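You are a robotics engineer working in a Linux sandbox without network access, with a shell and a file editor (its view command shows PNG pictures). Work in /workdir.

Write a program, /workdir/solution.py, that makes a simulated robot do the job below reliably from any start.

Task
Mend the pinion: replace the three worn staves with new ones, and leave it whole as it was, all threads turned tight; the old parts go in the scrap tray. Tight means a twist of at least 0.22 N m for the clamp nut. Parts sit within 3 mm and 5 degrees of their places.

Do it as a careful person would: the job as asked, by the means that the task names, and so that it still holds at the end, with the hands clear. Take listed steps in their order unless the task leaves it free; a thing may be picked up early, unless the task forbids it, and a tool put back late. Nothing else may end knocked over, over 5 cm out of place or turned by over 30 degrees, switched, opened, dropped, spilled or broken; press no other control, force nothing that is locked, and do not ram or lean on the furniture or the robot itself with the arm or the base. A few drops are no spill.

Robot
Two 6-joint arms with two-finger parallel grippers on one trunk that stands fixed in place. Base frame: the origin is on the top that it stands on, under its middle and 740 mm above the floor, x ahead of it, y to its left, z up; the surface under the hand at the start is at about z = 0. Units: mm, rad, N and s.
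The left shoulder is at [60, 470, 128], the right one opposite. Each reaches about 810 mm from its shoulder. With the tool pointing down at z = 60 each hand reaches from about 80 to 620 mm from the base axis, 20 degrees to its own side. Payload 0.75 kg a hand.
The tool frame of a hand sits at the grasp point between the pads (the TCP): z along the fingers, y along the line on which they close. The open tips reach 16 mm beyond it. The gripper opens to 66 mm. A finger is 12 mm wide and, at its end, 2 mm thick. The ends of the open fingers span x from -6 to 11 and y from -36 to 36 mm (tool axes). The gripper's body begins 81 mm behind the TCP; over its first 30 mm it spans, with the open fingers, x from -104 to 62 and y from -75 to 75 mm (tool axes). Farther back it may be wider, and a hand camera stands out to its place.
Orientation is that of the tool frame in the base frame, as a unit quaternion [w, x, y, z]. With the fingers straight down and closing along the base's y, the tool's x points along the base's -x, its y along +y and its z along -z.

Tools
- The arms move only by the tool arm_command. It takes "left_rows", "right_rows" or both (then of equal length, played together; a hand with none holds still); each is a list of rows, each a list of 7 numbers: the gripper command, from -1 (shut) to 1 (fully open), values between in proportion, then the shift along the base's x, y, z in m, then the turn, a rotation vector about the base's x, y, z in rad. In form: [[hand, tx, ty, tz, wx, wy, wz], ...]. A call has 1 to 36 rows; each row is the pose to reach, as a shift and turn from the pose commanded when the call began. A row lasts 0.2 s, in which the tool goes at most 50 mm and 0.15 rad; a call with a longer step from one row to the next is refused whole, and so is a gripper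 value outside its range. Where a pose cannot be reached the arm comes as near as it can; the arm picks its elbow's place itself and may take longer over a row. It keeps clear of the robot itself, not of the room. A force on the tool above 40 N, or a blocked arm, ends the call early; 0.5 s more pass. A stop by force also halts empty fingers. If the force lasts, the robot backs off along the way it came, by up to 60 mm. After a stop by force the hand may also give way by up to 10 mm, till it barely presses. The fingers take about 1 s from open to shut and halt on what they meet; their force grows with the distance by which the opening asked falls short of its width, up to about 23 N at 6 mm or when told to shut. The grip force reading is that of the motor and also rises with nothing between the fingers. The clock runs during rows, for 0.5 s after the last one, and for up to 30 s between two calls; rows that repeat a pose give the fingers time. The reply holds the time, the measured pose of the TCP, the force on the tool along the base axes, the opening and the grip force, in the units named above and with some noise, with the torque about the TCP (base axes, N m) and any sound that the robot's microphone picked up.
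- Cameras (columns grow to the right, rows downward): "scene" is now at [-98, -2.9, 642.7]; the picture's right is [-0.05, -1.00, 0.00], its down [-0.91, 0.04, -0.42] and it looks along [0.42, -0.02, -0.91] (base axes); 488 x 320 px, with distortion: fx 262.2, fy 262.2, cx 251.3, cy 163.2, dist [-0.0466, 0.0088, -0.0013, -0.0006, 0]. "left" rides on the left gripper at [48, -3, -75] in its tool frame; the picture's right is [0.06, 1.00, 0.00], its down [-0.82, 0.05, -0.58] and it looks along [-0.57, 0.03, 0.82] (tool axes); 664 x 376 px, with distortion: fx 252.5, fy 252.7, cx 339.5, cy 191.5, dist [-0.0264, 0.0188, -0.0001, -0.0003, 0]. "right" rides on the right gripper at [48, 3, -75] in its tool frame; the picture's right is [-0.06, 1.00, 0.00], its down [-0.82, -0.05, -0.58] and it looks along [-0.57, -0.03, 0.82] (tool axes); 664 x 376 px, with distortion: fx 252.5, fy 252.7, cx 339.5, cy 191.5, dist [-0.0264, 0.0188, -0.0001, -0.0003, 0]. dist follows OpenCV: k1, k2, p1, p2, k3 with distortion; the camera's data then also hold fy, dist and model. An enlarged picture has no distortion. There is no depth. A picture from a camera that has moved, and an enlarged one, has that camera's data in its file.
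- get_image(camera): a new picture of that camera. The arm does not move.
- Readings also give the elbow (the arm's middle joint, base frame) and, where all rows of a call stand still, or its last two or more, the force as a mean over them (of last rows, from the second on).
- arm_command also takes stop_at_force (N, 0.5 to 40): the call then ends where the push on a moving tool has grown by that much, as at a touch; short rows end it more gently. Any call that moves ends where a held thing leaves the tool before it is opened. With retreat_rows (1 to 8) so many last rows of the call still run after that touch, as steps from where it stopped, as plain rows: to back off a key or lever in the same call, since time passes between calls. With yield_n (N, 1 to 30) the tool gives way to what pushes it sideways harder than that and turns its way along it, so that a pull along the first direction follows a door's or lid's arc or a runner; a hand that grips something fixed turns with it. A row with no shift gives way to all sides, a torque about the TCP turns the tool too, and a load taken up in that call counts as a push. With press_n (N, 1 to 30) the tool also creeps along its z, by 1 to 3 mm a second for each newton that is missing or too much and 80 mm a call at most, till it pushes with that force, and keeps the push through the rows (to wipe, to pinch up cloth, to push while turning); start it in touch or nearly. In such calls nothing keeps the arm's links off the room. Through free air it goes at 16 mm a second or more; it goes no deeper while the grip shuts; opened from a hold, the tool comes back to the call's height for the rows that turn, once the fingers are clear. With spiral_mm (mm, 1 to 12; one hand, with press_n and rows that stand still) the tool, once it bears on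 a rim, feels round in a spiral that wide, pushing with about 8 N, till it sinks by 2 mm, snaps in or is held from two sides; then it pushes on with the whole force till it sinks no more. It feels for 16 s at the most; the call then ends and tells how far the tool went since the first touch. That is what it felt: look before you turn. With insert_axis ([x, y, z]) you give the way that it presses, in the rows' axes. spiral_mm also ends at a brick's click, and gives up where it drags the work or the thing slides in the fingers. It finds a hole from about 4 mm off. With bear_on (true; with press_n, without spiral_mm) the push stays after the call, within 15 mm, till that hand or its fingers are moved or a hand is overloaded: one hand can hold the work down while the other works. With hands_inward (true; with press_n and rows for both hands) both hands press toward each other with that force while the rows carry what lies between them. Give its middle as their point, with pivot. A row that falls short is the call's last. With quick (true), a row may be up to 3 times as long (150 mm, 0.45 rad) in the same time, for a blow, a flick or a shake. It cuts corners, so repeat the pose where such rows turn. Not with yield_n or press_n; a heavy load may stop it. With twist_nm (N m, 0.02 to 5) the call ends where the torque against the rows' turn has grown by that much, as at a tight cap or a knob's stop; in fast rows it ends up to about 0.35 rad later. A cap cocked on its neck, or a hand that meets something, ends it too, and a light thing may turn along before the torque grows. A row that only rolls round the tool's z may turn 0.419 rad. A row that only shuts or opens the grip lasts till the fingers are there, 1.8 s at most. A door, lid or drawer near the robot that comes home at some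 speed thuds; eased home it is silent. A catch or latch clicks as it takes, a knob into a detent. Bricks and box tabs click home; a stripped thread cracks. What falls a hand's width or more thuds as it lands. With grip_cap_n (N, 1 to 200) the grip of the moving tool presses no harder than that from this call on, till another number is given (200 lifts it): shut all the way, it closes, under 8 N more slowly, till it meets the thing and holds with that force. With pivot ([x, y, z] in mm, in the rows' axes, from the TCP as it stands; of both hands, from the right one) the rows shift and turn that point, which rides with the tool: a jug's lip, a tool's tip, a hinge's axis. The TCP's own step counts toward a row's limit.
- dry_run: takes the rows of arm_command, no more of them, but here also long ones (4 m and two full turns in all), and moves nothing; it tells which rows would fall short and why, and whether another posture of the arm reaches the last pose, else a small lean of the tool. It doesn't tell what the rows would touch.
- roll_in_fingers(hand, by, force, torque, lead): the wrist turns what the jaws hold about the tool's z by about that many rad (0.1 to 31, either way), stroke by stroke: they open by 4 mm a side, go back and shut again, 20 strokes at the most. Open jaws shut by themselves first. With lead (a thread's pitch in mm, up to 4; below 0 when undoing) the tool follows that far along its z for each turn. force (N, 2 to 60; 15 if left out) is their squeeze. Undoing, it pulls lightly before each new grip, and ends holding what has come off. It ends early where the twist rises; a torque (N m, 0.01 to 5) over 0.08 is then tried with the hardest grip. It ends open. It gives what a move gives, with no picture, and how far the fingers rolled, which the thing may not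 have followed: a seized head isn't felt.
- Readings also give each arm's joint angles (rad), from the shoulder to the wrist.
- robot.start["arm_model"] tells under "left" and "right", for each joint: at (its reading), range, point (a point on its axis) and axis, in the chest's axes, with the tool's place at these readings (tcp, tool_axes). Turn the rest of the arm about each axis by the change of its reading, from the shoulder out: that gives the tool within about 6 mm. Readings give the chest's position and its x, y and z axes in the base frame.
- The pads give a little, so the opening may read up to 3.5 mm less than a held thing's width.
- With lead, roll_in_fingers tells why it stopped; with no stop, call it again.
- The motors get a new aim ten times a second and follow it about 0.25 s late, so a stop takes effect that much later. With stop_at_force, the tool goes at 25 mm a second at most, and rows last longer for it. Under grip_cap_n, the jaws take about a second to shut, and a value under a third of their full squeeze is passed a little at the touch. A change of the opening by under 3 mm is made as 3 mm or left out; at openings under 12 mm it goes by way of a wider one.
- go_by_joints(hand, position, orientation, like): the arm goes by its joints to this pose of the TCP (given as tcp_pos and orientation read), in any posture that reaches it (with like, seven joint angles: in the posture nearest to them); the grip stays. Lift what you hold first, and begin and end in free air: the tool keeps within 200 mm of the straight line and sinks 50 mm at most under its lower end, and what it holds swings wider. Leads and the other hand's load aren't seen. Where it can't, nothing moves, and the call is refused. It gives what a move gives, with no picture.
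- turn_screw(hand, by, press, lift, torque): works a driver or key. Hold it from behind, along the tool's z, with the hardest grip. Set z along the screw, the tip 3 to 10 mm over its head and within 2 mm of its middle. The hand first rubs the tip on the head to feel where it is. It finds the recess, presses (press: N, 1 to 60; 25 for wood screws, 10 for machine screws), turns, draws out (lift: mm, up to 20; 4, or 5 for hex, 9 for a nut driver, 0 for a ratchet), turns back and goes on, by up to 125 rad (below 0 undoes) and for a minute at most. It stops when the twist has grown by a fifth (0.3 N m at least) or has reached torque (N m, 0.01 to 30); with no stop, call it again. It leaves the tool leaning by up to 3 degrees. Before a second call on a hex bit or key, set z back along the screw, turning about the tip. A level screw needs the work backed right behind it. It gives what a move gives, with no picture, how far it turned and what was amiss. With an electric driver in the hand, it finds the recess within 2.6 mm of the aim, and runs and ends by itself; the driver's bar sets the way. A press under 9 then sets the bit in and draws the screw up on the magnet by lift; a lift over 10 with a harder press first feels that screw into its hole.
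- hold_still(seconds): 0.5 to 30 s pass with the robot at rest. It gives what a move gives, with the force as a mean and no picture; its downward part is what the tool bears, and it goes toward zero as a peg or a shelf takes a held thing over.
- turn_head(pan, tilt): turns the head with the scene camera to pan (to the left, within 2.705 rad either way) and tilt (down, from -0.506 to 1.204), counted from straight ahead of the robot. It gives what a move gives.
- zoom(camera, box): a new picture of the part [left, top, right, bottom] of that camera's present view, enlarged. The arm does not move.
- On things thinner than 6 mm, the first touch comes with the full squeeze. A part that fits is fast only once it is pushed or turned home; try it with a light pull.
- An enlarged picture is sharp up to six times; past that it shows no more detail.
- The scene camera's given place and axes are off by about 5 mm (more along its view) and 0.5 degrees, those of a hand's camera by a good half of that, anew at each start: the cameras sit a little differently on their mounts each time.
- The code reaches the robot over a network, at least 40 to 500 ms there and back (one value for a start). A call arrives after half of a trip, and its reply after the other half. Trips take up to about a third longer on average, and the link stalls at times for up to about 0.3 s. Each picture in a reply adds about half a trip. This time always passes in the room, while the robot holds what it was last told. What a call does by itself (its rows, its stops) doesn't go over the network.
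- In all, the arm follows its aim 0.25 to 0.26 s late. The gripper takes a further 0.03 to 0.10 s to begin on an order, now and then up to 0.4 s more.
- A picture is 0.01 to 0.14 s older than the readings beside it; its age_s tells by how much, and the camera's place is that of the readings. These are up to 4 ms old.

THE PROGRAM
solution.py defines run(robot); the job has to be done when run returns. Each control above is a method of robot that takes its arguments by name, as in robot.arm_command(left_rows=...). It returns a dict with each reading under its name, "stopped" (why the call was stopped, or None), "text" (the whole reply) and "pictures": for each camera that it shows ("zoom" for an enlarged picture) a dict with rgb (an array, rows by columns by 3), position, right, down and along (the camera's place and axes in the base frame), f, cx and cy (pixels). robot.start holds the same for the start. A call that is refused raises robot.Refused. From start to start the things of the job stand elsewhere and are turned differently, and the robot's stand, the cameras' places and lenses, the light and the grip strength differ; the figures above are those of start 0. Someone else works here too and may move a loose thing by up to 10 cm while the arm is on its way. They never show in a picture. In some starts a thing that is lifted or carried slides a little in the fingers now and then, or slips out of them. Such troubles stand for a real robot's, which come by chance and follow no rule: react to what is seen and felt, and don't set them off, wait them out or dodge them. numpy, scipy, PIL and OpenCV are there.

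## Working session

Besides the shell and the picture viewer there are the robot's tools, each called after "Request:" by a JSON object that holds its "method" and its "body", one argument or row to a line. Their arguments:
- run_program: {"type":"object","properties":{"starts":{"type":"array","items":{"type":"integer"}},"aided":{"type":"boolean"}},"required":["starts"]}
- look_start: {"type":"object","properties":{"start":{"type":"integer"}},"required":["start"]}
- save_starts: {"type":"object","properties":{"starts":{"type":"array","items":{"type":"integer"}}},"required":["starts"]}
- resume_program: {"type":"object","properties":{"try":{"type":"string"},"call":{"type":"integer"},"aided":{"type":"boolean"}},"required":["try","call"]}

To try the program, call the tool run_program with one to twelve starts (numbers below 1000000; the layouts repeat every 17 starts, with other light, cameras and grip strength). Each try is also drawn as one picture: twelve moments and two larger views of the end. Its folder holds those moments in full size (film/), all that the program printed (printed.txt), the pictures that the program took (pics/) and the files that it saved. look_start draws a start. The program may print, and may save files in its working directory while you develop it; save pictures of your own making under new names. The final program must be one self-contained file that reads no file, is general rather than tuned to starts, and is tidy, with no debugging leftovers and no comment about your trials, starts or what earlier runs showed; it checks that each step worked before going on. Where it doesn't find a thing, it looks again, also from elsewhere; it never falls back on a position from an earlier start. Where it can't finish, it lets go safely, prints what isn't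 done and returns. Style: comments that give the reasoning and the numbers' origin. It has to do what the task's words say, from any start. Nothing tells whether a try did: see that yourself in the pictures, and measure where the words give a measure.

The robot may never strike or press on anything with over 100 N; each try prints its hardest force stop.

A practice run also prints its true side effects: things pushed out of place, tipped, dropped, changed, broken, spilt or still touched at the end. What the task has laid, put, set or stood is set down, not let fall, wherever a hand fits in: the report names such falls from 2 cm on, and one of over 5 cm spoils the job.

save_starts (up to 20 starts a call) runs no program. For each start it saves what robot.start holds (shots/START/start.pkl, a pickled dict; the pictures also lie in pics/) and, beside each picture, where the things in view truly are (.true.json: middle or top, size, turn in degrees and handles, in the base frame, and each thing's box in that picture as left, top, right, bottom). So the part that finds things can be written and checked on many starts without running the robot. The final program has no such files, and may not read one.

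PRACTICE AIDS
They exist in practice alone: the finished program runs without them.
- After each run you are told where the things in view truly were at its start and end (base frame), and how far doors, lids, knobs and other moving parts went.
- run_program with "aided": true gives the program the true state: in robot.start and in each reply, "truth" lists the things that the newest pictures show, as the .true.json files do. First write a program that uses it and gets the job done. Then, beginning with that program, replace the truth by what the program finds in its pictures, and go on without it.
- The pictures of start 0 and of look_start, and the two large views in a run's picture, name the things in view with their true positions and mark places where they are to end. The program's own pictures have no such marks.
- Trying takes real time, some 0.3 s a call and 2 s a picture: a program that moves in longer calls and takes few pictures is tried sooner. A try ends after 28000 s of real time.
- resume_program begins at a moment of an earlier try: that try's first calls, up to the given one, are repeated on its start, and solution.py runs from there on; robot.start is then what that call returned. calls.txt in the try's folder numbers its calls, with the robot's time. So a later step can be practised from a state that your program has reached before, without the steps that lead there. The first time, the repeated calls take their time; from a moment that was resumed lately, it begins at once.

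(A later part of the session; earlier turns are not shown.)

```bash
cd /workdir; cat dev/src/00_head.py dev/src/10_view.py
```

```text
"""Mend the lantern pinion: nut off, top disc off, three worn staves out, three new ones in, disc and nut back.

Units are mm and rad, in the base frame. The arms read their pose some degrees wrong and stick in their joints, so
each arm is first calibrated against the top disc's holes, and each fit is made from a close look with a hand camera.
"""
import copy
from collections import namedtuple
from contextlib import suppress

import cv2
import numpy as np
from scipy import ndimage
from scipy.optimize import least_squares
from scipy.spatial import ConvexHull
from scipy.spatial.transform import Rotation

X, Y, Z = np.eye(3)
DOWN = np.diag([-1.0, 1.0, -1.0])       # the tool's axes with the fingers straight down


class Trouble(Exception):
    """A step that could not be made to work; its text says why."""


class Mishap(Trouble):
    """One try at a step went wrong; the step may be tried again."""


def unit(v):
    v = np.asarray(v, float)
    return v / np.maximum(np.linalg.norm(v, axis=-1, keepdims=True), 1e-12)


def turn(rotvec):
    return Rotation.from_rotvec(rotvec).as_matrix()


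def rotvec(matrix):
    return Rotation.from_matrix(matrix).as_rotvec()


def heading(angle):
    return np.array([np.cos(angle), np.sin(angle), 0.0])


def bearing(v):
    return np.arctan2(v[1], v[0])


def wrap(angle, period=2 * np.pi):
    return (angle + period / 2) % period - period / 2


def at_height(point, z):
    return np.array([point[0], point[1], z], float)


def gap(a, b):
    """Distance between two points, seen from above."""
    return np.hypot(a[0] - b[0], a[1] - b[1])


def ring(centre, radius, count=24):
    return np.array([centre + radius * heading(2 * np.pi * i / count) for i in range(count)])


def box(xs, ys, zs):
    return np.array([(x, y, z) for x in xs for y in ys for z in zs], float)


def hand_axes(side, lean=0.0):
    """Tool axes with the camera's side (tool x) toward the bearing `side`, the wrist leaning that way by `lean`."""
    return turn(Z * (side + np.pi)) @ turn(-Y * lean) @ DOWN


def with_point_at(place, rot, point):
    """The tool's pose with axes `rot` that brings `point` (tool frame) to `place`."""
    return place - rot @ point, rot


def way_out(rot):
    """The steepest way up along the fingers' faces, for a hand with these axes."""
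    return unit(Z - rot[2, 1] * rot[:, 1])


def yaw_of(rot):
    return bearing(rot[:, 0])


def tilt_of(axis):
    return np.arccos(np.clip(axis[2], -1, 1))


def upright(axis):
    """The least rotation that turns `axis` into the vertical."""
    cross = np.cross(unit(axis), Z)
    return turn(unit(cross) * np.arctan2(np.linalg.norm(cross), unit(axis)[2]))


# ---------------------------------------------------------------------------------------------------------------
# Pictures, and fitting outlines to them

RED = np.array([1.0, 0.0, 0.0])         # wood against iron, holes and fingers differs most in red
GREY = np.array([-1.0, 0.5, 0.5])       # steel against wood; a shadow, which dims all colours alike, gives none
ANY = np.zeros(3)                       # for edges whose colours depend on the light or on what lies behind
ORIGIN, LEVEL = np.zeros(3), np.eye(3)
SEEN = 0.5                              # the share of an outline that must show: 0.7 or more does, by chance under 0.4


class View:
    """A picture with its camera's place `eye` and axes `rot` (columns: right, down, along)."""

    def __init__(self, picture):
        self.rgb = picture['rgb'].astype(np.float32)
        self.soft = cv2.GaussianBlur(self.rgb, (0, 0), 0.8) + 8    # the 8 keeps grain in the dark from counting
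        self.eye = np.array(picture['position'], float)
        self.rot = Rotation.from_matrix(np.array([picture[k] for k in ('right', 'down', 'along')]).T).as_matrix()
        self.focal = np.array([picture['f'], picture.get('fy', picture['f'])], float)
        self.centre = np.array([picture['cx'], picture['cy']], float)
        self.dist = np.array(picture.get('dist', np.zeros(5)), float)
        self.clear = np.ones(self.rgb.shape[:2], np.float32)       # 0 where something known is in the way
        self.clear[:3] = self.clear[-3:] = self.clear[:, :3] = self.clear[:, -3:] = 0

    def placed(self, eye, rot):
        view = copy.copy(self)
        view.eye, view.rot = eye, rot
        return view

    def pixels(self, points):
        p = (np.asarray(points, float) - self.eye) @ self.rot
        depth = np.maximum(p[..., 2], 1e-3)
        x, y = p[..., 0] / depth, p[..., 1] / depth
        k1, k2, p1, p2, k3 = self.dist
        r = np.minimum(x * x + y * y, 4.0)      # the lens formula only holds within the picture
        g = 1 + k1 * r + k2 * r * r + k3 * r ** 3
        bent = [x * g + 2 * p1 * x * y + p2 * (r + 2 * x * x), y * g + p1 * (r + 2 * y * y) + 2 * p2 * x * y]
        return np.stack(bent, -1) * self.focal + self.centre

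    def ray(self, pixel):
        lens = np.array([[self.focal[0], 0, self.centre[0]], [0, self.focal[1], self.centre[1]], [0, 0, 1]])
        x, y = cv2.undistortPoints(np.array([[pixel]], float), lens, self.dist)[0, 0]
        return unit(self.rot @ [x, y, 1.0])

    def on_level(self, pixel, z):
        ray = self.ray(pixel)
        return self.eye + ray * (z - self.eye[2]) / ray[2]

    def scale(self, point):
        """Pixels to the mm at that point."""
        return self.focal[0] / ((point - self.eye) @ self.rot[:, 2])

    def box(self, point, zoom):
        """The part of this picture to ask for, to have it enlarged about a point."""
        size = np.array(self.rgb.shape[1::-1])
        half = np.round(size / zoom / 2)
        middle = np.clip(np.round(self.pixels(point)), half, size - half)
        return [int(v) for v in (*(middle - half), *(middle + half))]

    def hide(self, points, margin=2.0):
        """Mark the convex body with these corners, grown by `margin` pixels, as in the way."""
        if np.all((points - self.eye) @ self.rot[:, 2] > 0):
            hull = cv2.convexHull(np.clip(self.pixels(points), -2e4, 2e4).astype(np.int32))
            cv2.fillConvexPoly(self.clear, hull, 0)
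            cv2.polylines(self.clear, [hull], True, 0, int(2 * margin))

    def colours(self, points):
        """The colours at those of the points that are in sight."""
        uv = self.pixels(points)
        return sample(self.soft, uv)[sample(self.clear, uv) > 0.5]


def sample(image, uv):
    """Bilinear look-up at the pixels uv[..., (column, row)]."""
    rows, columns = image.shape[:2]
    u, v = np.clip(uv[..., 0], 0, columns - 1.001), np.clip(uv[..., 1], 0, rows - 1.001)
    i, j = v.astype(int), u.astype(int)
    a, b = v - i, u - j
    if image.ndim == 3:
        a, b = a[..., None], b[..., None]
    return (1 - a) * ((1 - b) * image[i, j] + b * image[i, j + 1]) + \
        a * ((1 - b) * image[i + 1, j] + b * image[i + 1, j + 1])


# An outline is an array with a row for each edge point: its place, the edge's direction, the direction across the
# edge, and the colour that fades in that direction (zero where any change of colour is to count).

def outline(points, along, across, colour):
    points = np.asarray(points, float)
    parts = [np.broadcast_to(part, points.shape) for part in (points, along, across, colour)]
    return np.stack(parts, 1)


def line_edge(a, b, across, colour, count):
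    a, b = np.array(a, float), np.array(b, float)
    return outline(a + (b - a) * ((np.arange(count) + 0.5) / count)[:, None], unit(b - a), across, colour)


def arc_edge(centre, radius, colour, count, middle=0.0, span=2 * np.pi):
    """A level arc about the bearing `middle`; the colour fades outward."""
    angle = middle + span * ((np.arange(count) + 0.5) / count - 0.5)
    out = np.stack([np.cos(angle), np.sin(angle), 0 * angle], 1)
    return outline(np.array(centre, float) + radius * out, np.cross(Z, out), out, colour)


def side_edges(foot, radius, low, high, eye, colour, count):
    """The two lines that bound an upright cylinder as seen from `eye`."""
    toward, spread = bearing(eye - foot), np.arccos(min(radius / max(gap(eye, foot), 1e-6), 1.0))
    outs = heading(toward + spread), heading(toward - spread)
    return np.vstack([line_edge(at_height(foot + radius * o, low), at_height(foot + radius * o, high), o, colour, count)
                      for o in outs])


def behind_posts(points, eye, posts):
    """Which points are hidden from `eye` by upright cylinders (foot, radius, low, high)."""
    hidden = np.zeros(len(points), bool)
    ray = eye - points
    flat = np.maximum(np.sum(ray[:, :2] ** 2, 1), 1e-9)
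    for foot, radius, low, high in posts:
        nearest = np.sum((foot - points)[:, :2] * ray[:, :2], 1) / flat
        miss = np.sum((points + nearest[:, None] * ray - foot)[:, :2] ** 2, 1)
        half = np.sqrt(np.maximum(radius ** 2 - miss, 0) / flat)
        first, last = np.maximum(nearest - half, 0), np.minimum(nearest + half, 1)
        heights = points[:, 2:] + ray[:, 2:] * np.stack([first, last], 1)
        hidden |= (last > first) & (heights.max(1) > low) & (heights.min(1) < high)
    return hidden


class Solid:
    """A convex body given by its corners, with an edge point for every 1.5 mm."""

    def __init__(self, corners):
        hull = ConvexHull(corners)
        self.planes, edges, faces = np.unique(hull.equations.round(6), axis=0), [], []
        for i, neighbours in enumerate(hull.neighbors):
            for j in neighbours[neighbours > i]:
                a, b = hull.points[np.intersect1d(hull.simplices[i], hull.simplices[j])]
                normals = hull.equations[[i, j], :3]
                if normals[0] @ normals[1] < 0.999:
                    edges.append(line_edge(a, b, normals.sum(0), ANY, int(np.ceil(np.linalg.norm(b - a) / 1.5))))
                    faces += [normals] * len(edges[-1])
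        self.edges, self.faces = np.vstack(edges), np.array(faces)

    def shown(self, eye):
        """Its silhouette and those creases that face the eye."""
        facing = np.sum(self.faces * (eye - self.edges[:, :1]), 2) > 0
        sharp = np.sum(self.faces[:, 0] * self.faces[:, 1], 1) < 0.85
        return self.edges[facing.any(1) & (sharp | ~facing.all(1))]

    def hides(self, points, eye):
        height = points @ self.planes[:, :3].T + self.planes[:, 3] + 0.2      # 0.2 spares its own edges
        rate = (eye - points) @ self.planes[:, :3].T + 1e-9
        crossing = -height / rate
        return np.where(rate < 0, crossing, 0).max(1).clip(0) < np.where(rate > 0, crossing, 1).min(1)


def in_picture(view, edges):
    """The pixels of an outline, and the unit steps across it."""
    uv = view.pixels(edges[:, 0])
    along = view.pixels(edges[:, 0] + 0.05 * edges[:, 1]) - uv
    across = unit(np.stack([along[:, 1], -along[:, 0]], 1))
    facing = np.sum((view.pixels(edges[:, 0] + 0.05 * edges[:, 2]) - uv) * across, 1)
    return uv, across * np.where(facing < 0, -1, 1)[:, None]


def contrast(inner, outer, level, colour):
    """How much the colour changes from inner to outer, as a share of `level`."""
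    change = (inner - outer) / level
    return np.where(np.any(colour != 0, -1), np.sum(change * colour, -1), np.sqrt(np.mean(change ** 2, -1)))


def nearest_edges(view, uv, across, colour, reach):
    """For each point, how far across the outline the picture's edge lies, and how strong it is."""
    steps = np.arange(-reach - 1.5, reach + 1.6, 0.5)
    strip = sample(view.soft, uv[:, None] + steps[:, None] * across[:, None])
    slope = contrast(strip[:, :-2], strip[:, 2:], strip.mean(1, keepdims=True), colour[:, None])
    steps = steps[1:-1]
    k = np.argmax((slope * np.exp(-0.5 * (steps / reach) ** 2))[:, 1:-1], 1) + 1
    before, peak, after = (slope[np.arange(len(k)), k + i] for i in (-1, 0, 1))
    between = np.clip(0.5 * (before - after) / np.minimum(before - 2 * peak + after, -1e-9), -1, 1)
    return steps[k] + 0.5 * between, np.where(np.abs(between) < 1, peak, 0)


class Fit:
    """The pose (`pos`, `rot`) of a thing, fitted so that its outline lies on the edges in one view or several.

    shape(eye) gives the outline in the thing's own frame as seen from `eye`, and which of its points are hidden.
    `doubt` is how far the first guess may be off (three shifts, three turns), and `reach` how far edges are sought.
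    Afterwards `share` is the part of the outline in sight that found its edge, and `count` the number of its points.
    """

    def __init__(self, views, shape, pos, rot, doubt, reach):
        doubt = np.array(doubt, float)
        self.pos, self.rot = pos, rot
        # Pixels within which an edge counts as met: the outlines are only true to some 0.3 mm, and the places of
        # several views to 1 mm.
        scale = views[0].scale(self.pos)
        near = max(0.9, scale * (0.3 if len(views) == 1 else 1.3))
        for stage in (1.0, 0.6, 0.35, 0.2, 0.0, 0.0):
            width = max(2 * near, stage * reach * scale)
            rows, offsets, found = map(np.concatenate, zip(*(self.measure(view, shape, width) for view in views)))
            rows = rows * doubt
            away = np.r_[self.pos - pos, rotvec(self.rot @ rot.T)] / doubt
            step = np.zeros(6)
            for narrow in (2, 3, 4, 6):     # ever less weight for edges that belong to something else
                # Edges are good to 0.15 px, but neighbours err alike, so each is counted as 0.5 px.
                weights = found / (1 + ((offsets - rows @ step) * narrow / width) ** 2) ** 2 / 0.5 ** 2
                normal = (rows.T * weights) @ rows + np.eye(6)
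                step = np.linalg.solve(normal, (rows.T * weights) @ offsets - away)
            self.pos, self.rot = self.pos + (step * doubt)[:3], turn((step * doubt)[3:]) @ self.rot
        self.count = int(np.sum(found & (np.abs(offsets - rows @ step) < near)))
        self.share = self.count / max(len(found), 1)

    def measure(self, view, shape, reach):
        edges = posed(view, shape, self.pos, self.rot)
        edges = edges[sample(view.clear, view.pixels(edges[:, 0])) > 0.5]
        uv, across = in_picture(view, edges)
        offsets, strength = nearest_edges(view, uv, across, edges[:, 3], reach)
        by_shift = np.stack([np.sum((view.pixels(edges[:, 0] + 0.01 * a) - uv) * across, 1) / 0.01
                             for a in (X, Y, Z)], 1)
        rows = np.hstack([by_shift, np.cross(edges[:, 0] - self.pos, by_shift)])
        return rows, offsets, strength > 0.02


def posed(view, shape, pos, rot):
    """The unhidden part of a shape's outline, in the view's frame."""
    edges, hidden = shape(rot.T @ (view.eye - pos))
    edges = edges[~hidden].copy()
    edges[:, :3] = edges[:, :3] @ rot.T
    edges[:, 0] += pos
    return edges


def about(shape, point):
    """The same shape, told about another of its points."""
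    def moved(eye):
        edges, hidden = shape(eye + point)
        return edges - [point, ORIGIN, ORIGIN, ORIGIN], hidden
    return moved


def edge_maps(view, colour, slack):
    """For 16 directions, how well an edge across which `colour` fades that way shows within `slack` pixels."""
    logs = np.log(view.soft)
    by_u, by_v = (cv2.Sobel(logs, -1, *order, scale=-1 / 4) for order in ((1, 0), (0, 1)))
    if colour.any():
        by_u, by_v = by_u @ colour.astype(np.float32), by_v @ colour.astype(np.float32)
    slopes = [np.float32(np.cos(a)) * by_u + np.float32(np.sin(a)) * by_v for a in np.arange(16) * np.pi / 8]
    if not colour.any():
        slopes = [np.sqrt(np.mean(slope ** 2, 2)) for slope in slopes[:8]] * 2
    spot = cv2.getStructuringElement(cv2.MORPH_ELLIPSE, (2 * int(slack) + 1,) * 2)
    # Capped, so that a few very sharp edges can't outvote many faint ones.
    maps = [np.clip(slopes[i] - 1.5 * np.abs(slopes[i - 4]), 0, 0.12) * view.clear for i in range(16)]
    return np.array([cv2.GaussianBlur(cv2.dilate(m, spot), (0, 0), slack / 2) for m in maps])


def locate(view, shape, pos, rot, doubt, reach, angles=(0.0,), axis=Z, across=(X, Y)):
    """The best Fit of a shape that lies up to `reach` mm `across` from `pos`, turned about `axis` by one of `angles`."""
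    step = max(1.5, reach / 16)
    steps = np.arange(-int(reach / step), int(reach / step) + 1) * step
    shifts = steps[:, None, None] * across[0] + steps[:, None] * across[1]
    maps, scores = {}, []
    for angle in angles:
        edges = posed(view, shape, pos, turn(angle * axis) @ rot)
        edges = edges[::1 + len(edges) // 150]
        way = np.round(bearing(in_picture(view, edges)[1].T) * 8 / np.pi).astype(int) % 16
        uv = np.clip(view.pixels(edges[:, 0] + shifts[:, :, None]) + 0.5, 0, np.array(view.clear.shape[::-1]) - 1)
        uv, score = uv.astype(int), 0
        for colour in set(map(tuple, edges[:, 3])):
            if colour not in maps:
                maps[colour] = edge_maps(view, np.array(colour), max(1.0, 0.7 * step * view.scale(pos)))
            own = np.all(edges[:, 3] == colour, 1)
            score = score + maps[colour][way[own], uv[:, :, own, 1], uv[:, :, own, 0]].sum(2) / len(edges)
        scores.append(score)
    scores = np.array(scores)
    peaks = sorted(map(tuple, np.argwhere(scores == ndimage.maximum_filter(scores, 3))), key=lambda p: -scores[p])
    return max((Fit([view], shape, pos + shifts[i, j], turn(angles[k] * axis) @ rot, doubt, 1.5 * step)
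                for k, i, j in peaks[:6]), key=lambda fit: fit.count)


class Plan:
    """A view redrawn as a map of the level `z` around `middle`, `half` mm each way, `step` mm to the cell."""

    def __init__(self, view, middle, half, z, step=2.0):
        self.step = step
        x, y = (middle[i] + np.arange(-half[i], half[i] + step / 2, step) for i in (0, 1))
        self.points = np.stack(np.broadcast_arrays(x[:, None], y, float(z)), -1)
        uv = view.pixels(self.points)
        self.known = sample(view.clear, uv) > 0.5
        self.logs = np.log(sample(view.soft, uv)).astype(np.float32)

    def unlike_wood(self):
        """0 for the bench, rising to 1 for what is grey or green. Red over green doesn't change in a shadow."""
        redness = self.logs[..., 0] - self.logs[..., 1]
        wood = np.percentile(redness[self.known], 65)       # most of any view is bench, and that is the reddest
        return np.clip((wood - redness - 0.05) / 0.25, 0, 1)

    def dark_spots(self):
        """Up to 1 for what is under 22 mm across and darker than all around it."""
        red = self.logs[..., 0]
        return np.clip((ndimage.grey_closing(red, int(22 / self.step)) - red) / 0.3, 0, 1)

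    def leave_out(self, points, margin=0.0):
        """Count as unknown what lies among these points, or within `margin` of them, as seen from above."""
        sides = ConvexHull(points[:, :2]).equations
        self.known &= np.max(self.points[..., :2] @ sides[:, :2].T + sides[:, 2], 2) > margin

    def match(self, feature, stamp, size, angles, count=1):
        """The best places for a stamp, as (score, place, angle).

        stamp(x, y) is above 0 on the thing and below 0 around it; the score is the feature's mean on it less 1.5
        times that around it, so that a corner of something larger scores low. Unknown cells count a little against.
        """
        cells = np.arange(-int(size / self.step), int(size / self.step) + 1) * self.step
        known = self.known.astype(np.float32)
        scores = []
        for angle in angles:
            c, s = np.cos(angle), np.sin(angle)
            pattern = stamp(c * cells[:, None] + s * cells, c * cells - s * cells[:, None])
            means = []
            for part, unknown in ((pattern > 0, 0.0), (pattern < 0, 0.6)):
                kernel = (part / part.sum()).astype(np.float32)
                total, share = (cv2.filter2D(image, -1, kernel, borderType=cv2.BORDER_CONSTANT)
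                                for image in (feature.astype(np.float32) * known, known))
                means.append((total + 0.1 * unknown) / (share + 0.1))
            scores.append(means[0] - 1.5 * means[1])
        best, which = np.max(scores, 0), np.argmax(scores, 0)
        peaks = np.argwhere(best == ndimage.maximum_filter(best, int(size / self.step)))
        peaks = sorted(map(tuple, peaks), key=lambda cell: -best[cell])[:count]
        return [(best[cell], self.points[cell], angles[which[cell]]) for cell in peaks]


def block(length, width, border):
    """The stamp of an oblong thing."""
    def stamp(x, y):
        outside = np.maximum(np.abs(x) - length / 2, np.abs(y) - width / 2)
        return (outside < 0) * 1.0 - ((outside > 2) & (outside < border))
    return stamp
```

```bash
cd /workdir; cat dev/src/20_parts.py dev/src/25_room.py dev/src/40_bench.py
```

```text
# ---------------------------------------------------------------------------------------------------------------
# The parts. Sizes were measured in enlarged pictures; heights named _Z are above the bench.

RING = 50.0                             # the eight staves stand on this radius
STAVE_L, STAVE_R, TENON_L, TENON_R = 96.0, 10.0, 10.0, 6.0
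SEAT_Z, FOOT_Z, DISC_Z = 38.0, 28.0, 114.0          # the lower disc's face; a stave's lower tip; the top disc's underside
DISC_R, DISC_THICK, HOLE_R = 68.5, 15.0, 6.5        # a disc's wooden face, within its iron band
HUB_R, HUB_TOP, SQUARE = 20.0, 38.0, 22.6           # the top disc's hub, from the disc's underside, and its hole
NUT_Z, STUD_Z = 152.0, 164.0            # the nut's base when it is home; the tip of the thread
PITCH = 1.75
RACK, RACK_BAR = (180.0, 80.0), (180.0, 44.0)       # its foot, and the bar on that which has the holes
RACK_TOP_Z, RACK_PITCH = 16.0, 60.0
TRAY, TRAY_RIM_Z, TRAY_FLOOR_Z = (170.0, 130.0), 35.0, 4.0


def hole_place(k):
    return RING * heading(k * np.pi / 4)


def disc_shape(eye):
    """The top disc about the middle of its underside: its rim and its holes."""
    face = DISC_THICK * Z
    edges = np.vstack([arc_edge(face, DISC_R, RED, 120)] +
                      [arc_edge(face + hole_place(k), HOLE_R, -RED, 20) for k in range(8)])
    return edges, behind_posts(edges[:, 0], eye, [(ORIGIN, HUB_R + 1, 0, HUB_TOP + 12)])


def bare_disc_shape(eye):
    """The same without the nut, when the square hole in its hub shows as well."""
    edges, hidden = disc_shape(eye)
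    sides = [line_edge(HUB_TOP * Z + SQUARE / 2 * (out - along), HUB_TOP * Z + SQUARE / 2 * (out + along), out, -RED, 14)
             for out, along in ((X, Y), (-X, Y), (Y, X), (-Y, X))]
    return np.vstack([edges] + sides), np.r_[hidden, np.zeros(4 * 14, bool)]


def blind_holes(view, pos, rot):
    """One of the four holes that face the square's sides doesn't show on the disc's face, which tells its way round.

    Gives the numbers of those that may be that one: more than one if the fingers are in the way.
    """
    change = {}
    for k in (0, 2, 4, 6):
        inner, outer = (view.colours(pos + ring(hole_place(k) + DISC_THICK * Z, r) @ rot.T)
                        for r in (HOLE_R - 1.5, HOLE_R + 2))
        if len(inner) == len(outer) == 24:
            change[k] = np.mean(contrast(inner, outer, (inner + outer) / 2, ANY))
    return [k for k in change if change[k] < 0.4 * max(change.values())] or [k for k in (0, 2, 4, 6) if k not in change]


def holes_stamp(x, y):
    angle = wrap(np.arctan2(y, x), np.pi / 4)
    away = np.hypot(np.hypot(x, y) * np.cos(angle) - RING, np.hypot(x, y) * np.sin(angle))
    return (away < HOLE_R - 1) * 1.0 - ((away > HOLE_R + 3) & (away < 16))


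WING = [(8.3, 11.7), (17.2, 24.8), (23.5, 24.8), (26.8, 21.5), (26.8, 12.3), (16.4, 3), (8.3, 3)]   # radius, height
NUT = [Solid([r * heading(a) + z * Z for r, z in ((18, 0), (18, 3), (9.9, 12)) for a in np.arange(24) * np.pi / 12]),
       *(Solid([(s * r, y, z) for r, z in WING for y in (-2.3, 2.3)]) for s in (-1, 1))]


def nut_shape(eye):
    """The wing nut about the middle of its base, wings along x."""
    edges = np.vstack([solid.shown(eye) for solid in NUT] + [arc_edge(z * Z, 5.8, ANY, 30) for z in (0, 12)])
    return edges, np.any([solid.hides(edges[:, 0], eye) for solid in NUT], 0)


def oblong_edges(size, z, colour, corner=0.0):
    """The sides of a level oblong, but for that much at each corner; the colour fades outward."""
    return np.vstack([line_edge(z * Z + out * a / 2 - along * (b / 2 - corner),
                                z * Z + out * a / 2 + along * (b / 2 - corner), out, colour, 30)
                      for out, along, (a, b) in ((X, Y, size), (-X, Y, size), (Y, X, size[::-1]), (-Y, X, size[::-1]))])


def tray_shape(eye):
    """The straight parts of the tray's rim, about the middle of its underside."""
    edges = oblong_edges(TRAY, TRAY_RIM_Z, GREY, 15)
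    return edges, np.zeros(len(edges), bool)


LEAFLET = np.array([(-96, 210, 0), (-96, -210, 0), (52, -210, 265), (52, 210, 265)], float)     # its face's corners


def leaflet_shape(eye):
    """The face of the leaflet, which stands like a tent, about the middle of its foot."""
    edges = np.vstack([line_edge(LEAFLET[i - 1], LEAFLET[i], out, GREY, 35) for i, out in enumerate((Y, -X, -Y, Z))])
    return edges, np.zeros(len(edges), bool)


def stave_posts(foot):
    return [(foot, STAVE_R, foot[2] + TENON_L, foot[2] + STAVE_L - TENON_L), (foot, TENON_R, foot[2], foot[2] + STAVE_L)]


def stave_edges(foot, eye):
    """An upright stave's outline, without the middle of its sides, which wear has narrowed on the old ones."""
    low, high, toward = foot[2] + TENON_L, foot[2] + STAVE_L - TENON_L, bearing(eye - foot)
    # Seen from its end the sides shrink to nothing, and the tenon's chamfer hides the tenon's foot.
    slant = np.clip(4 * (gap(eye, foot) - STAVE_R) / np.linalg.norm(eye - at_height(foot, high)), 0, 1)
    return np.vstack([side_edges(foot, STAVE_R, low, low + 20, eye, ANY, round(8 * slant)),
                      side_edges(foot, STAVE_R, high - 20, high, eye, ANY, round(10 * slant)),
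                      side_edges(foot, TENON_R, high, high + 7, eye, ANY, round(4 * slant)),
                      arc_edge(at_height(foot, low + 0.3), STAVE_R - 0.1, ANY, round(14 * slant), toward, 2.8),
                      arc_edge(at_height(foot, high), STAVE_R - 0.4, ANY, 14, toward, 2.8),
                      arc_edge(at_height(foot, high - 0.3), STAVE_R - 0.2, ANY, 14, toward + np.pi, 2.8),
                      arc_edge(at_height(foot, high + (0 if slant else 7.5)), TENON_R, ANY, 10, toward, 2.8),
                      arc_edge(at_height(foot, high + 7.5), TENON_R, ANY, round(10 - 10 * slant), toward + np.pi, 2.8),
                      arc_edge(at_height(foot, high + TENON_L), 4.0, ANY, 16)])


def in_shadow_of(posts, edges, eye):
    """Which edge points the posts hide; they are taken a little thin so as to spare their own edges."""
    return behind_posts(edges[:, 0], eye, [(foot, r - 0.6, low + 0.3, high - 0.3) for foot, r, low, high in posts])


def stave_shape(eye):
    """One stave about its lower tip."""
    edges = stave_edges(ORIGIN, eye)
    return edges, in_shadow_of(stave_posts(ORIGIN), edges, eye)


def middle_shape(eye):
    """One stave about its middle."""
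    return about(stave_shape, STAVE_L / 2 * Z)(eye)


# ---------------------------------------------------------------------------------------------------------------
# The hand's shape, and the room it needs

WIDEST = 66.0                           # the fingers' full opening
PAD_X, TIP_Z = 3.5, 16.0                # the pads' middle lies beside the roll axis; the tips lie beyond the TCP
PADS = np.array([PAD_X, 0.0, TIP_Z / 2])            # the middle of the part of the pads that does the holding


def finger_outline(width):
    """The fingertips' edges in the tool frame, as measured in the hand cameras' pictures."""
    edges = []
    for s in (-1, 1):
        y = s * width / 2
        edges += [line_edge([7, y, TIP_Z], [1, y, TIP_Z], s * Y, RED, 10),
                  line_edge([-1.6, y, 13], [-7.8, y, -24], s * Y, RED, 16),
                  line_edge([9.4, y + s * 2.9, 13], [13.8, y + s * 20.8, -16], -s * Y - Z, RED, 16)]
    edges = np.vstack(edges)
    return edges, np.zeros(len(edges), bool)


def finger_bodies(width):
    """The fingers as convex bodies in the tool frame, as measured with the other hand's camera."""
    finger = np.vstack([box((-1.5, 9), (0, 2), [TIP_Z]), box((-16, 20), (0, 21), [-24]),
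                        box((-27, 29), (6, 26), [-54]), box((-20, 22), (8, 26), [-78])])
    return [finger * [1, s, 1] + [0, s * width / 2, 0] for s in (-1, 1)]


# The gripper's housing with the camera, the fingers' rail, and the wrist.
HAND = [box((-104, 70), (-24, 24), (-74, -130)), box((-40, 40), (-75, 75), (-72, -112)),
        box((-40, 40), (-40, 40), (-112, -240))]


def post_points(posts):
    """Points on the surface of upright cylinders (foot, radius, low, high)."""
    return np.vstack([ring(at_height(foot, z), radius, 10 + int(radius / 3))
                      for foot, radius, low, high in posts for z in np.arange(high, low, -max(8, radius / 2))])


# Points on each thing, in its own frame. The leaflet's place is only found to 10 mm, so it is taken that much larger.
BODIES = {'pinion': post_points([(ORIGIN, DISC_R + 5, 0, DISC_Z + DISC_THICK), (ORIGIN, 28, NUT_Z, NUT_Z + 25)]),
          'nut': post_points([(ORIGIN, 28, 0, 25)]),
          'disc': post_points([(ORIGIN, DISC_R + 3, 0, DISC_THICK), (ORIGIN, HUB_R, DISC_THICK, HUB_TOP)]),
          'tray': oblong_edges(TRAY, TRAY_RIM_Z, ANY)[:, 0],
          'rack': np.vstack([oblong_edges(RACK, RACK_TOP_Z, ANY)[:, 0],
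                             post_points([(k * RACK_PITCH * X, STAVE_R, RACK_TOP_Z, 105) for k in (-1, 0, 1)])]),
          'leaflet': np.vstack([box([x - 10], range(-220, 221, 22), [z])
                                for x, _, z in np.linspace(LEAFLET[1], LEAFLET[2], 13)] + [box([106], (-220, 220), [0])])}


class Room:
    """Tells how far the hand, with its fingers at each of these openings, stays from the points and the bench."""

    def __init__(self, points, *openings):
        bodies = HAND + [finger for opening in openings for finger in finger_bodies(opening)]
        self.planes, self.points = [ConvexHull(body).equations for body in bodies], points

    def at(self, pos, rot):
        local = (self.points - pos) @ rot
        housing = pos[2] + np.min(np.vstack(HAND) @ rot[2]) - 5         # the bench is only known to 5 mm
        return min(housing, *((local @ planes[:, :3].T + planes[:, 3]).max(1).min() for planes in self.planes))


# ---------------------------------------------------------------------------------------------------------------
# The bench as a whole: what stands where, and which arm is out

CLEAR_Z = 215.0                         # the TCP's height at which the fingers pass over the pinion,
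LOADED_Z, CARRY_Z = 228.0, 275.0        # and those at which nut or disc and a stave do, even if they have slid
SLANT = 0.7                             # with the hand slanting more than this its housing would meet the bench
REACH = 640.0                           # this far from its shoulder an arm still gets at things, with the hand slanting
HEAD_POSES = [(0.0, 1.05), (0.4, 0.95), (-0.4, 0.95), (0.0, 0.7)]       # pan and tilt; the first takes in the bench


class Bench:
    """Finds the pinion, and calibrates both arms on it. `centre` and `axes` are the pose of the pinion's foot."""

    def __init__(self, robot):
        self.robot = robot
        self.arms = [Arm(robot, side) for side in ('left', 'right')]
        self.out = None         # the arm that is at work; the other is parked
        self.head = self.first = None       # the head's pose, and the picture of the bench as it was at first
        self.things = {}        # by name, points on each thing where it was last seen or put
        # The head's mast, with a margin, and the arms' bases.
        self.fixed = [(ORIGIN, 42, 60, 450), (ORIGIN, 60, 0, 120)] + [(arm.shoulder, 80, 0, 200) for arm in self.arms]

    def note(self, name, pos, rot=LEVEL):
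        self.things[name] = pos + BODIES[name] @ rot.T

    def obstacles(self, *without):
        """Points on all that a hand must keep clear of, but for the things named."""
        return np.vstack([post_points(self.fixed)] + [self.things[name] for name in self.things if name not in without])

    def nearest(self, place):
        return min(self.arms, key=lambda arm: gap(arm.shoulder, place))

    @staticmethod
    def parked(arm):
        """High and to the arm's own side, where it hides nothing from the scene camera."""
        pos = np.array([290.0, np.sign(arm.shoulder[1]) * 400, 320.0])
        return pos, hand_axes(bearing(arm.shoulder - pos))

    def use(self, arm):
        """Make room for this arm, or with None park both."""
        if self.out not in (None, arm):
            self.out.travel(*self.parked(self.out), CARRY_Z if self.out.held else CLEAR_Z)
        self.out = arm
        return arm

    def overviews(self):
        """Pictures of the bench with the arms out of the way, from one pose of the head after another."""
        self.use(None)
        for pose in HEAD_POSES:
            if pose != self.head:
                self.robot.turn_head(pan=pose[0], tilt=pose[1])
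                self.head = pose
            view = View(self.robot.get_image(camera='scene')['pictures']['scene'])
            self.first = self.first or view
            # The leaflet is only of interest as something not to touch. By chance up to 0.6 of its outline is met.
            fit = locate(view, leaflet_shape, 550 * X, LEVEL, [15, 15, 3, 0.01, 0.01, 0.1], 400, np.arange(-6, 7) * 0.09)
            if fit.share > 0.7:
                self.note('leaflet', fit.pos, fit.rot)
            yield view

    def survey(self):
        self.use(None)
        for arm in self.arms:
            pos, rot = self.parked(arm)
            arm.jump(pos, rot)
            # Dark things behind the fingers can spoil their outline, so another background is tried if need be.
            for side in (0.0, 1.0, -1.0):
                arm.swing((pos, turn(side * Z) @ rot))
                if arm.find_fingers():
                    break
            else:
                raise Trouble(f'the {arm.side} camera does not see its fingers')
        self.find_pinion()
        self.find_oblong('rack')
        self.find_oblong('tray')
        for arm in sorted(self.arms, key=lambda arm: -gap(arm.shoulder, self.centre)):
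            self.calibrate(self.use(arm))

    def find_pinion(self):
        """The ring of dark holes in the top disc is like nothing else on the bench."""
        for view in self.overviews():
            plan = Plan(view, (280, 0), (260, 400), DISC_Z + DISC_THICK)
            for _, place, angle in plan.match(plan.dark_spots(), holes_stamp, 68, np.radians(np.arange(0, 45, 5)), 2):
                close = View(self.robot.zoom(camera='scene', box=view.box(place, 3))['pictures']['zoom'])
                fit = locate(close, disc_shape, at_height(place, DISC_Z), LEVEL, [5, 5, 5, 0.01, 0.01, 0.1], 20,
                             angle + np.array([-0.1, 0, 0.1]))
                if fit.share > SEEN:
                    self.centre = at_height(close.on_level(close.pixels(fit.pos), DISC_Z), 0)
                    self.axes = turn(wrap(yaw_of(fit.rot), np.pi / 4) * Z)
                    self.note('pinion', self.centre)
                    return
        raise Trouble('the pinion was not found')

    def calibrate(self, arm):
        """Look at the top disc from several sides and leans; four such views tell the arm's errors apart."""
        disc, home, sightings = self.centre + DISC_Z * Z, bearing(arm.shoulder - self.centre), []
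        for side, lean, z in ((0, 0, 235), (1.2, 0, 215), (-1.2, 0, 215), (0, 0.4, 210), (0.6, 0.2, 225), (-0.6, 0.2, 225)):
            pos = at_height(disc + heading(home + side) * (35 + 120 * lean), z)
            arm.travel(*arm.within_reach(pos, hand_axes(home + side, lean), disc), CLEAR_Z)
            view = arm.look()
            # Before the first sighting the hand may be 6 degrees and 30 mm from where it is read.
            fit = locate(view, disc_shape, disc, self.axes, [10, 10, 10, 0.1, 0.1, 0.1], 15 if sightings else 35,
                         np.array([-0.1, 0, 0.1]))
            if fit.share > SEEN:
                sightings.append((arm.joints, view.rot.T @ (fit.pos - view.eye), view.rot.T @ fit.rot))
                if arm.calibrate(sightings, disc, self.axes) < 1.5 and len(sightings) >= 4:
                    return
        raise Trouble(f'the {arm.side} arm could not be calibrated')

    def plan(self, view, z):
        """A plan of the bench at the level z, with the robot and the pinion left out."""
        plan = Plan(view, (300, 0), (380, 480), z, 3.0)
        for place, radius in [(self.centre, 95), (ORIGIN, 70)] + [(arm.shoulder, 100) for arm in self.arms]:
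            plan.leave_out(ring(place, radius))
        return plan

    def changes(self, plan):
        """From 0 to 1, how much each cell of a plan has changed since the job began."""
        uv = self.first.pixels(plan.points)
        change = np.abs(np.log(sample(self.first.soft, uv)) - plan.logs).max(2)
        return np.clip((change - 0.1) / 0.15, 0, 1) * sample(self.first.clear, uv)      # grain stays under 0.1

    def find_oblong(self, name):
        """The rough place and yaw of the rack or the tray, told by the size of its patch on the wood."""
        size, z = {'rack': (RACK, 10), 'tray': (TRAY, 28)}[name]
        for view in self.overviews():
            plan = self.plan(view, z)
            score, place, yaw = plan.match(plan.unlike_wood(), block(*size, 22), 135, np.radians(np.arange(0, 180, 5)))[0]
            if score > 0.42:
                self.note(name, at_height(place, 0), turn(yaw * Z))
                return at_height(place, 0), yaw
        raise Trouble(f'the {name} was not found')

    def likely_places(self, name, last, feature, stamp, size, z):
        """Where a loose thing may be: where it was last, then where the stamp matches feature(plan) best."""
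        yield last
        tried = []
        for view in self.overviews():
            plan = self.plan(view, z)
            for other in self.things.keys() - {name, 'rack'}:
                plan.leave_out(self.things[other])
            found = plan.match(feature(plan), stamp, size, np.radians(np.arange(0, 180, 7.5)), 6)
            for score, place, _ in sorted(found, key=lambda match: gap(match[1], last) / 1000 - match[0])[:3]:
                if score > 0.2 and all(gap(place, other) > 15 for other in tried):
                    tried.append(place)
                    yield at_height(place, 0)

    def free_spots(self, arm, radius, taken=()):
        """Bare places within the arm's reach for a thing of that radius, the roomiest and nearest to the pinion first."""
        plan = self.plan(next(self.overviews()), 0)
        for points in [ring(self.centre, 100), *self.things.values(), *taken]:
            plan.leave_out(points, 5)
        things = np.maximum(plan.unlike_wood(), self.changes(plan)) > 0.35
        bare = plan.known & ~ndimage.binary_opening(things, np.ones((3, 3)))        # seams and grain are thin
        room = ndimage.distance_transform_edt(np.pad(bare, 1))[1:-1, 1:-1] * plan.step - radius
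        places, room = plan.points[::4, ::4].reshape(-1, 3), room[::4, ::4].ravel()
        worth = np.minimum(room, 50) - 0.1 * np.linalg.norm(places - self.centre, axis=1)
        # Only the bench between the arms' bases is known to be level with them.
        return [places[i] for i in np.argsort(-worth)
                if room[i] > 10 and places[i, 0] > 10 and abs(places[i, 1]) < 420 and gap(places[i], ORIGIN) > 170 and
                200 < gap(places[i], arm.shoulder) < 530 and gap(places[i], self.nearest(places[i]).shoulder) > 200]

    def set_down(self, arm, spots):
        """Stand what the hand holds on one of the spots, feeling for the bench, and let go; gives its place."""
        righting = rotvec(upright(DOWN @ arm.held[1][:, 2]))
        left = max(np.linalg.norm(righting) - SLANT, 0)     # a nut that was taken from its side rights itself
        rot = turn(righting - left * unit(righting)) @ DOWN
        grip = arm.best_of([(0.03 * rank + abs(skew), with_point_at(
            spot + 20 * np.sin(left) * Z, turn((self.facing(arm, spot) + skew + np.pi) * Z) @ rot, arm.held[0]))
            for rank, spot in enumerate(spots[:150]) for skew in np.arange(-6, 6) * np.pi / 6],
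            Room(self.obstacles(), WIDEST), 20)
        if not grip:
            raise Trouble('there is no free place on the bench')
        pos, rot = grip
        self.use(arm).travel(pos + 30 * Z, rot, max(LOADED_Z, pos[2] + STUD_Z + 30))
        arm.place(pos + 30 * Z, rot, tries=1)
        arm.lower(pos + 15 * Z, rot)
        if not arm.touch(35):
            raise Mishap('the bench was not felt')
        arm.fingers(WIDEST)
        arm.lift(40)
        return at_height(arm.left_at, 0)

    def let_go(self):
        """Set down whatever is still held, and take the hands clear."""
        for arm in self.arms:
            if arm.held:
                self.set_down(arm, self.free_spots(arm, DISC_R))
        self.use(None)

    @staticmethod
    def facing(arm, place):
        """The best side for the camera: toward the shoulder spares the wrist's ends, toward the mast the hand's back."""
        home = bearing(arm.shoulder - place)
        return home + np.clip(wrap(bearing(-place) - home) / 2, -0.7, 0.7)

    def vantages(self, arm, place, side, distance, lean=0.0):
        """Poses for seeing a place from that far, from this side first, with room for the hand and a free sight."""
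        room = Room(self.obstacles(), WIDEST)
        for skew in (0, 1.1, -1.1, 2.1, -2.1, np.pi):
            rot = hand_axes(side + skew, lean)      # the fingers leave the view clear some 18 degrees off their line
            pose = arm.leaning(place - rot @ (arm.eye * [1, 0, 1] + distance * np.array([-0.32, 0, 1])), rot, place)
            if pose and room.at(*pose) > 8 and (gap(place, self.centre) < DISC_R or not behind_posts(
                    place[None], pose[0] + pose[1] @ arm.eye, [(self.centre, DISC_R, 0, DISC_Z + DISC_THICK)])):
                yield pose

    def look_down(self, arm, place, side, distance, zoom=1.0, height=CLEAR_Z):
        """A view of a place from about that side and distance; where that is crowded, a more enlarged one from afar."""
        for farther in (1.0, 1.5, 2.2):
            for pose in self.vantages(arm, place, side, farther * distance):
                self.use(arm).travel(*pose, height)
                return arm.look(place, zoom * farther)
        raise Mishap(f'the {arm.side} hand finds no way to look at {np.round(place)}')

    def look_round(self, place):
        """Slanting views of a place from one side after another; by the pinion, from outside it first."""
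        arm = self.use(self.nearest(place))
        arm.opening = WIDEST
        first = bearing(place - self.centre) if gap(place, self.centre) < 110 else self.facing(arm, place)
        for pose in self.vantages(arm, place, first, 260, 0.3):
            arm.travel(*pose, CLEAR_Z)
            yield arm.look()
```

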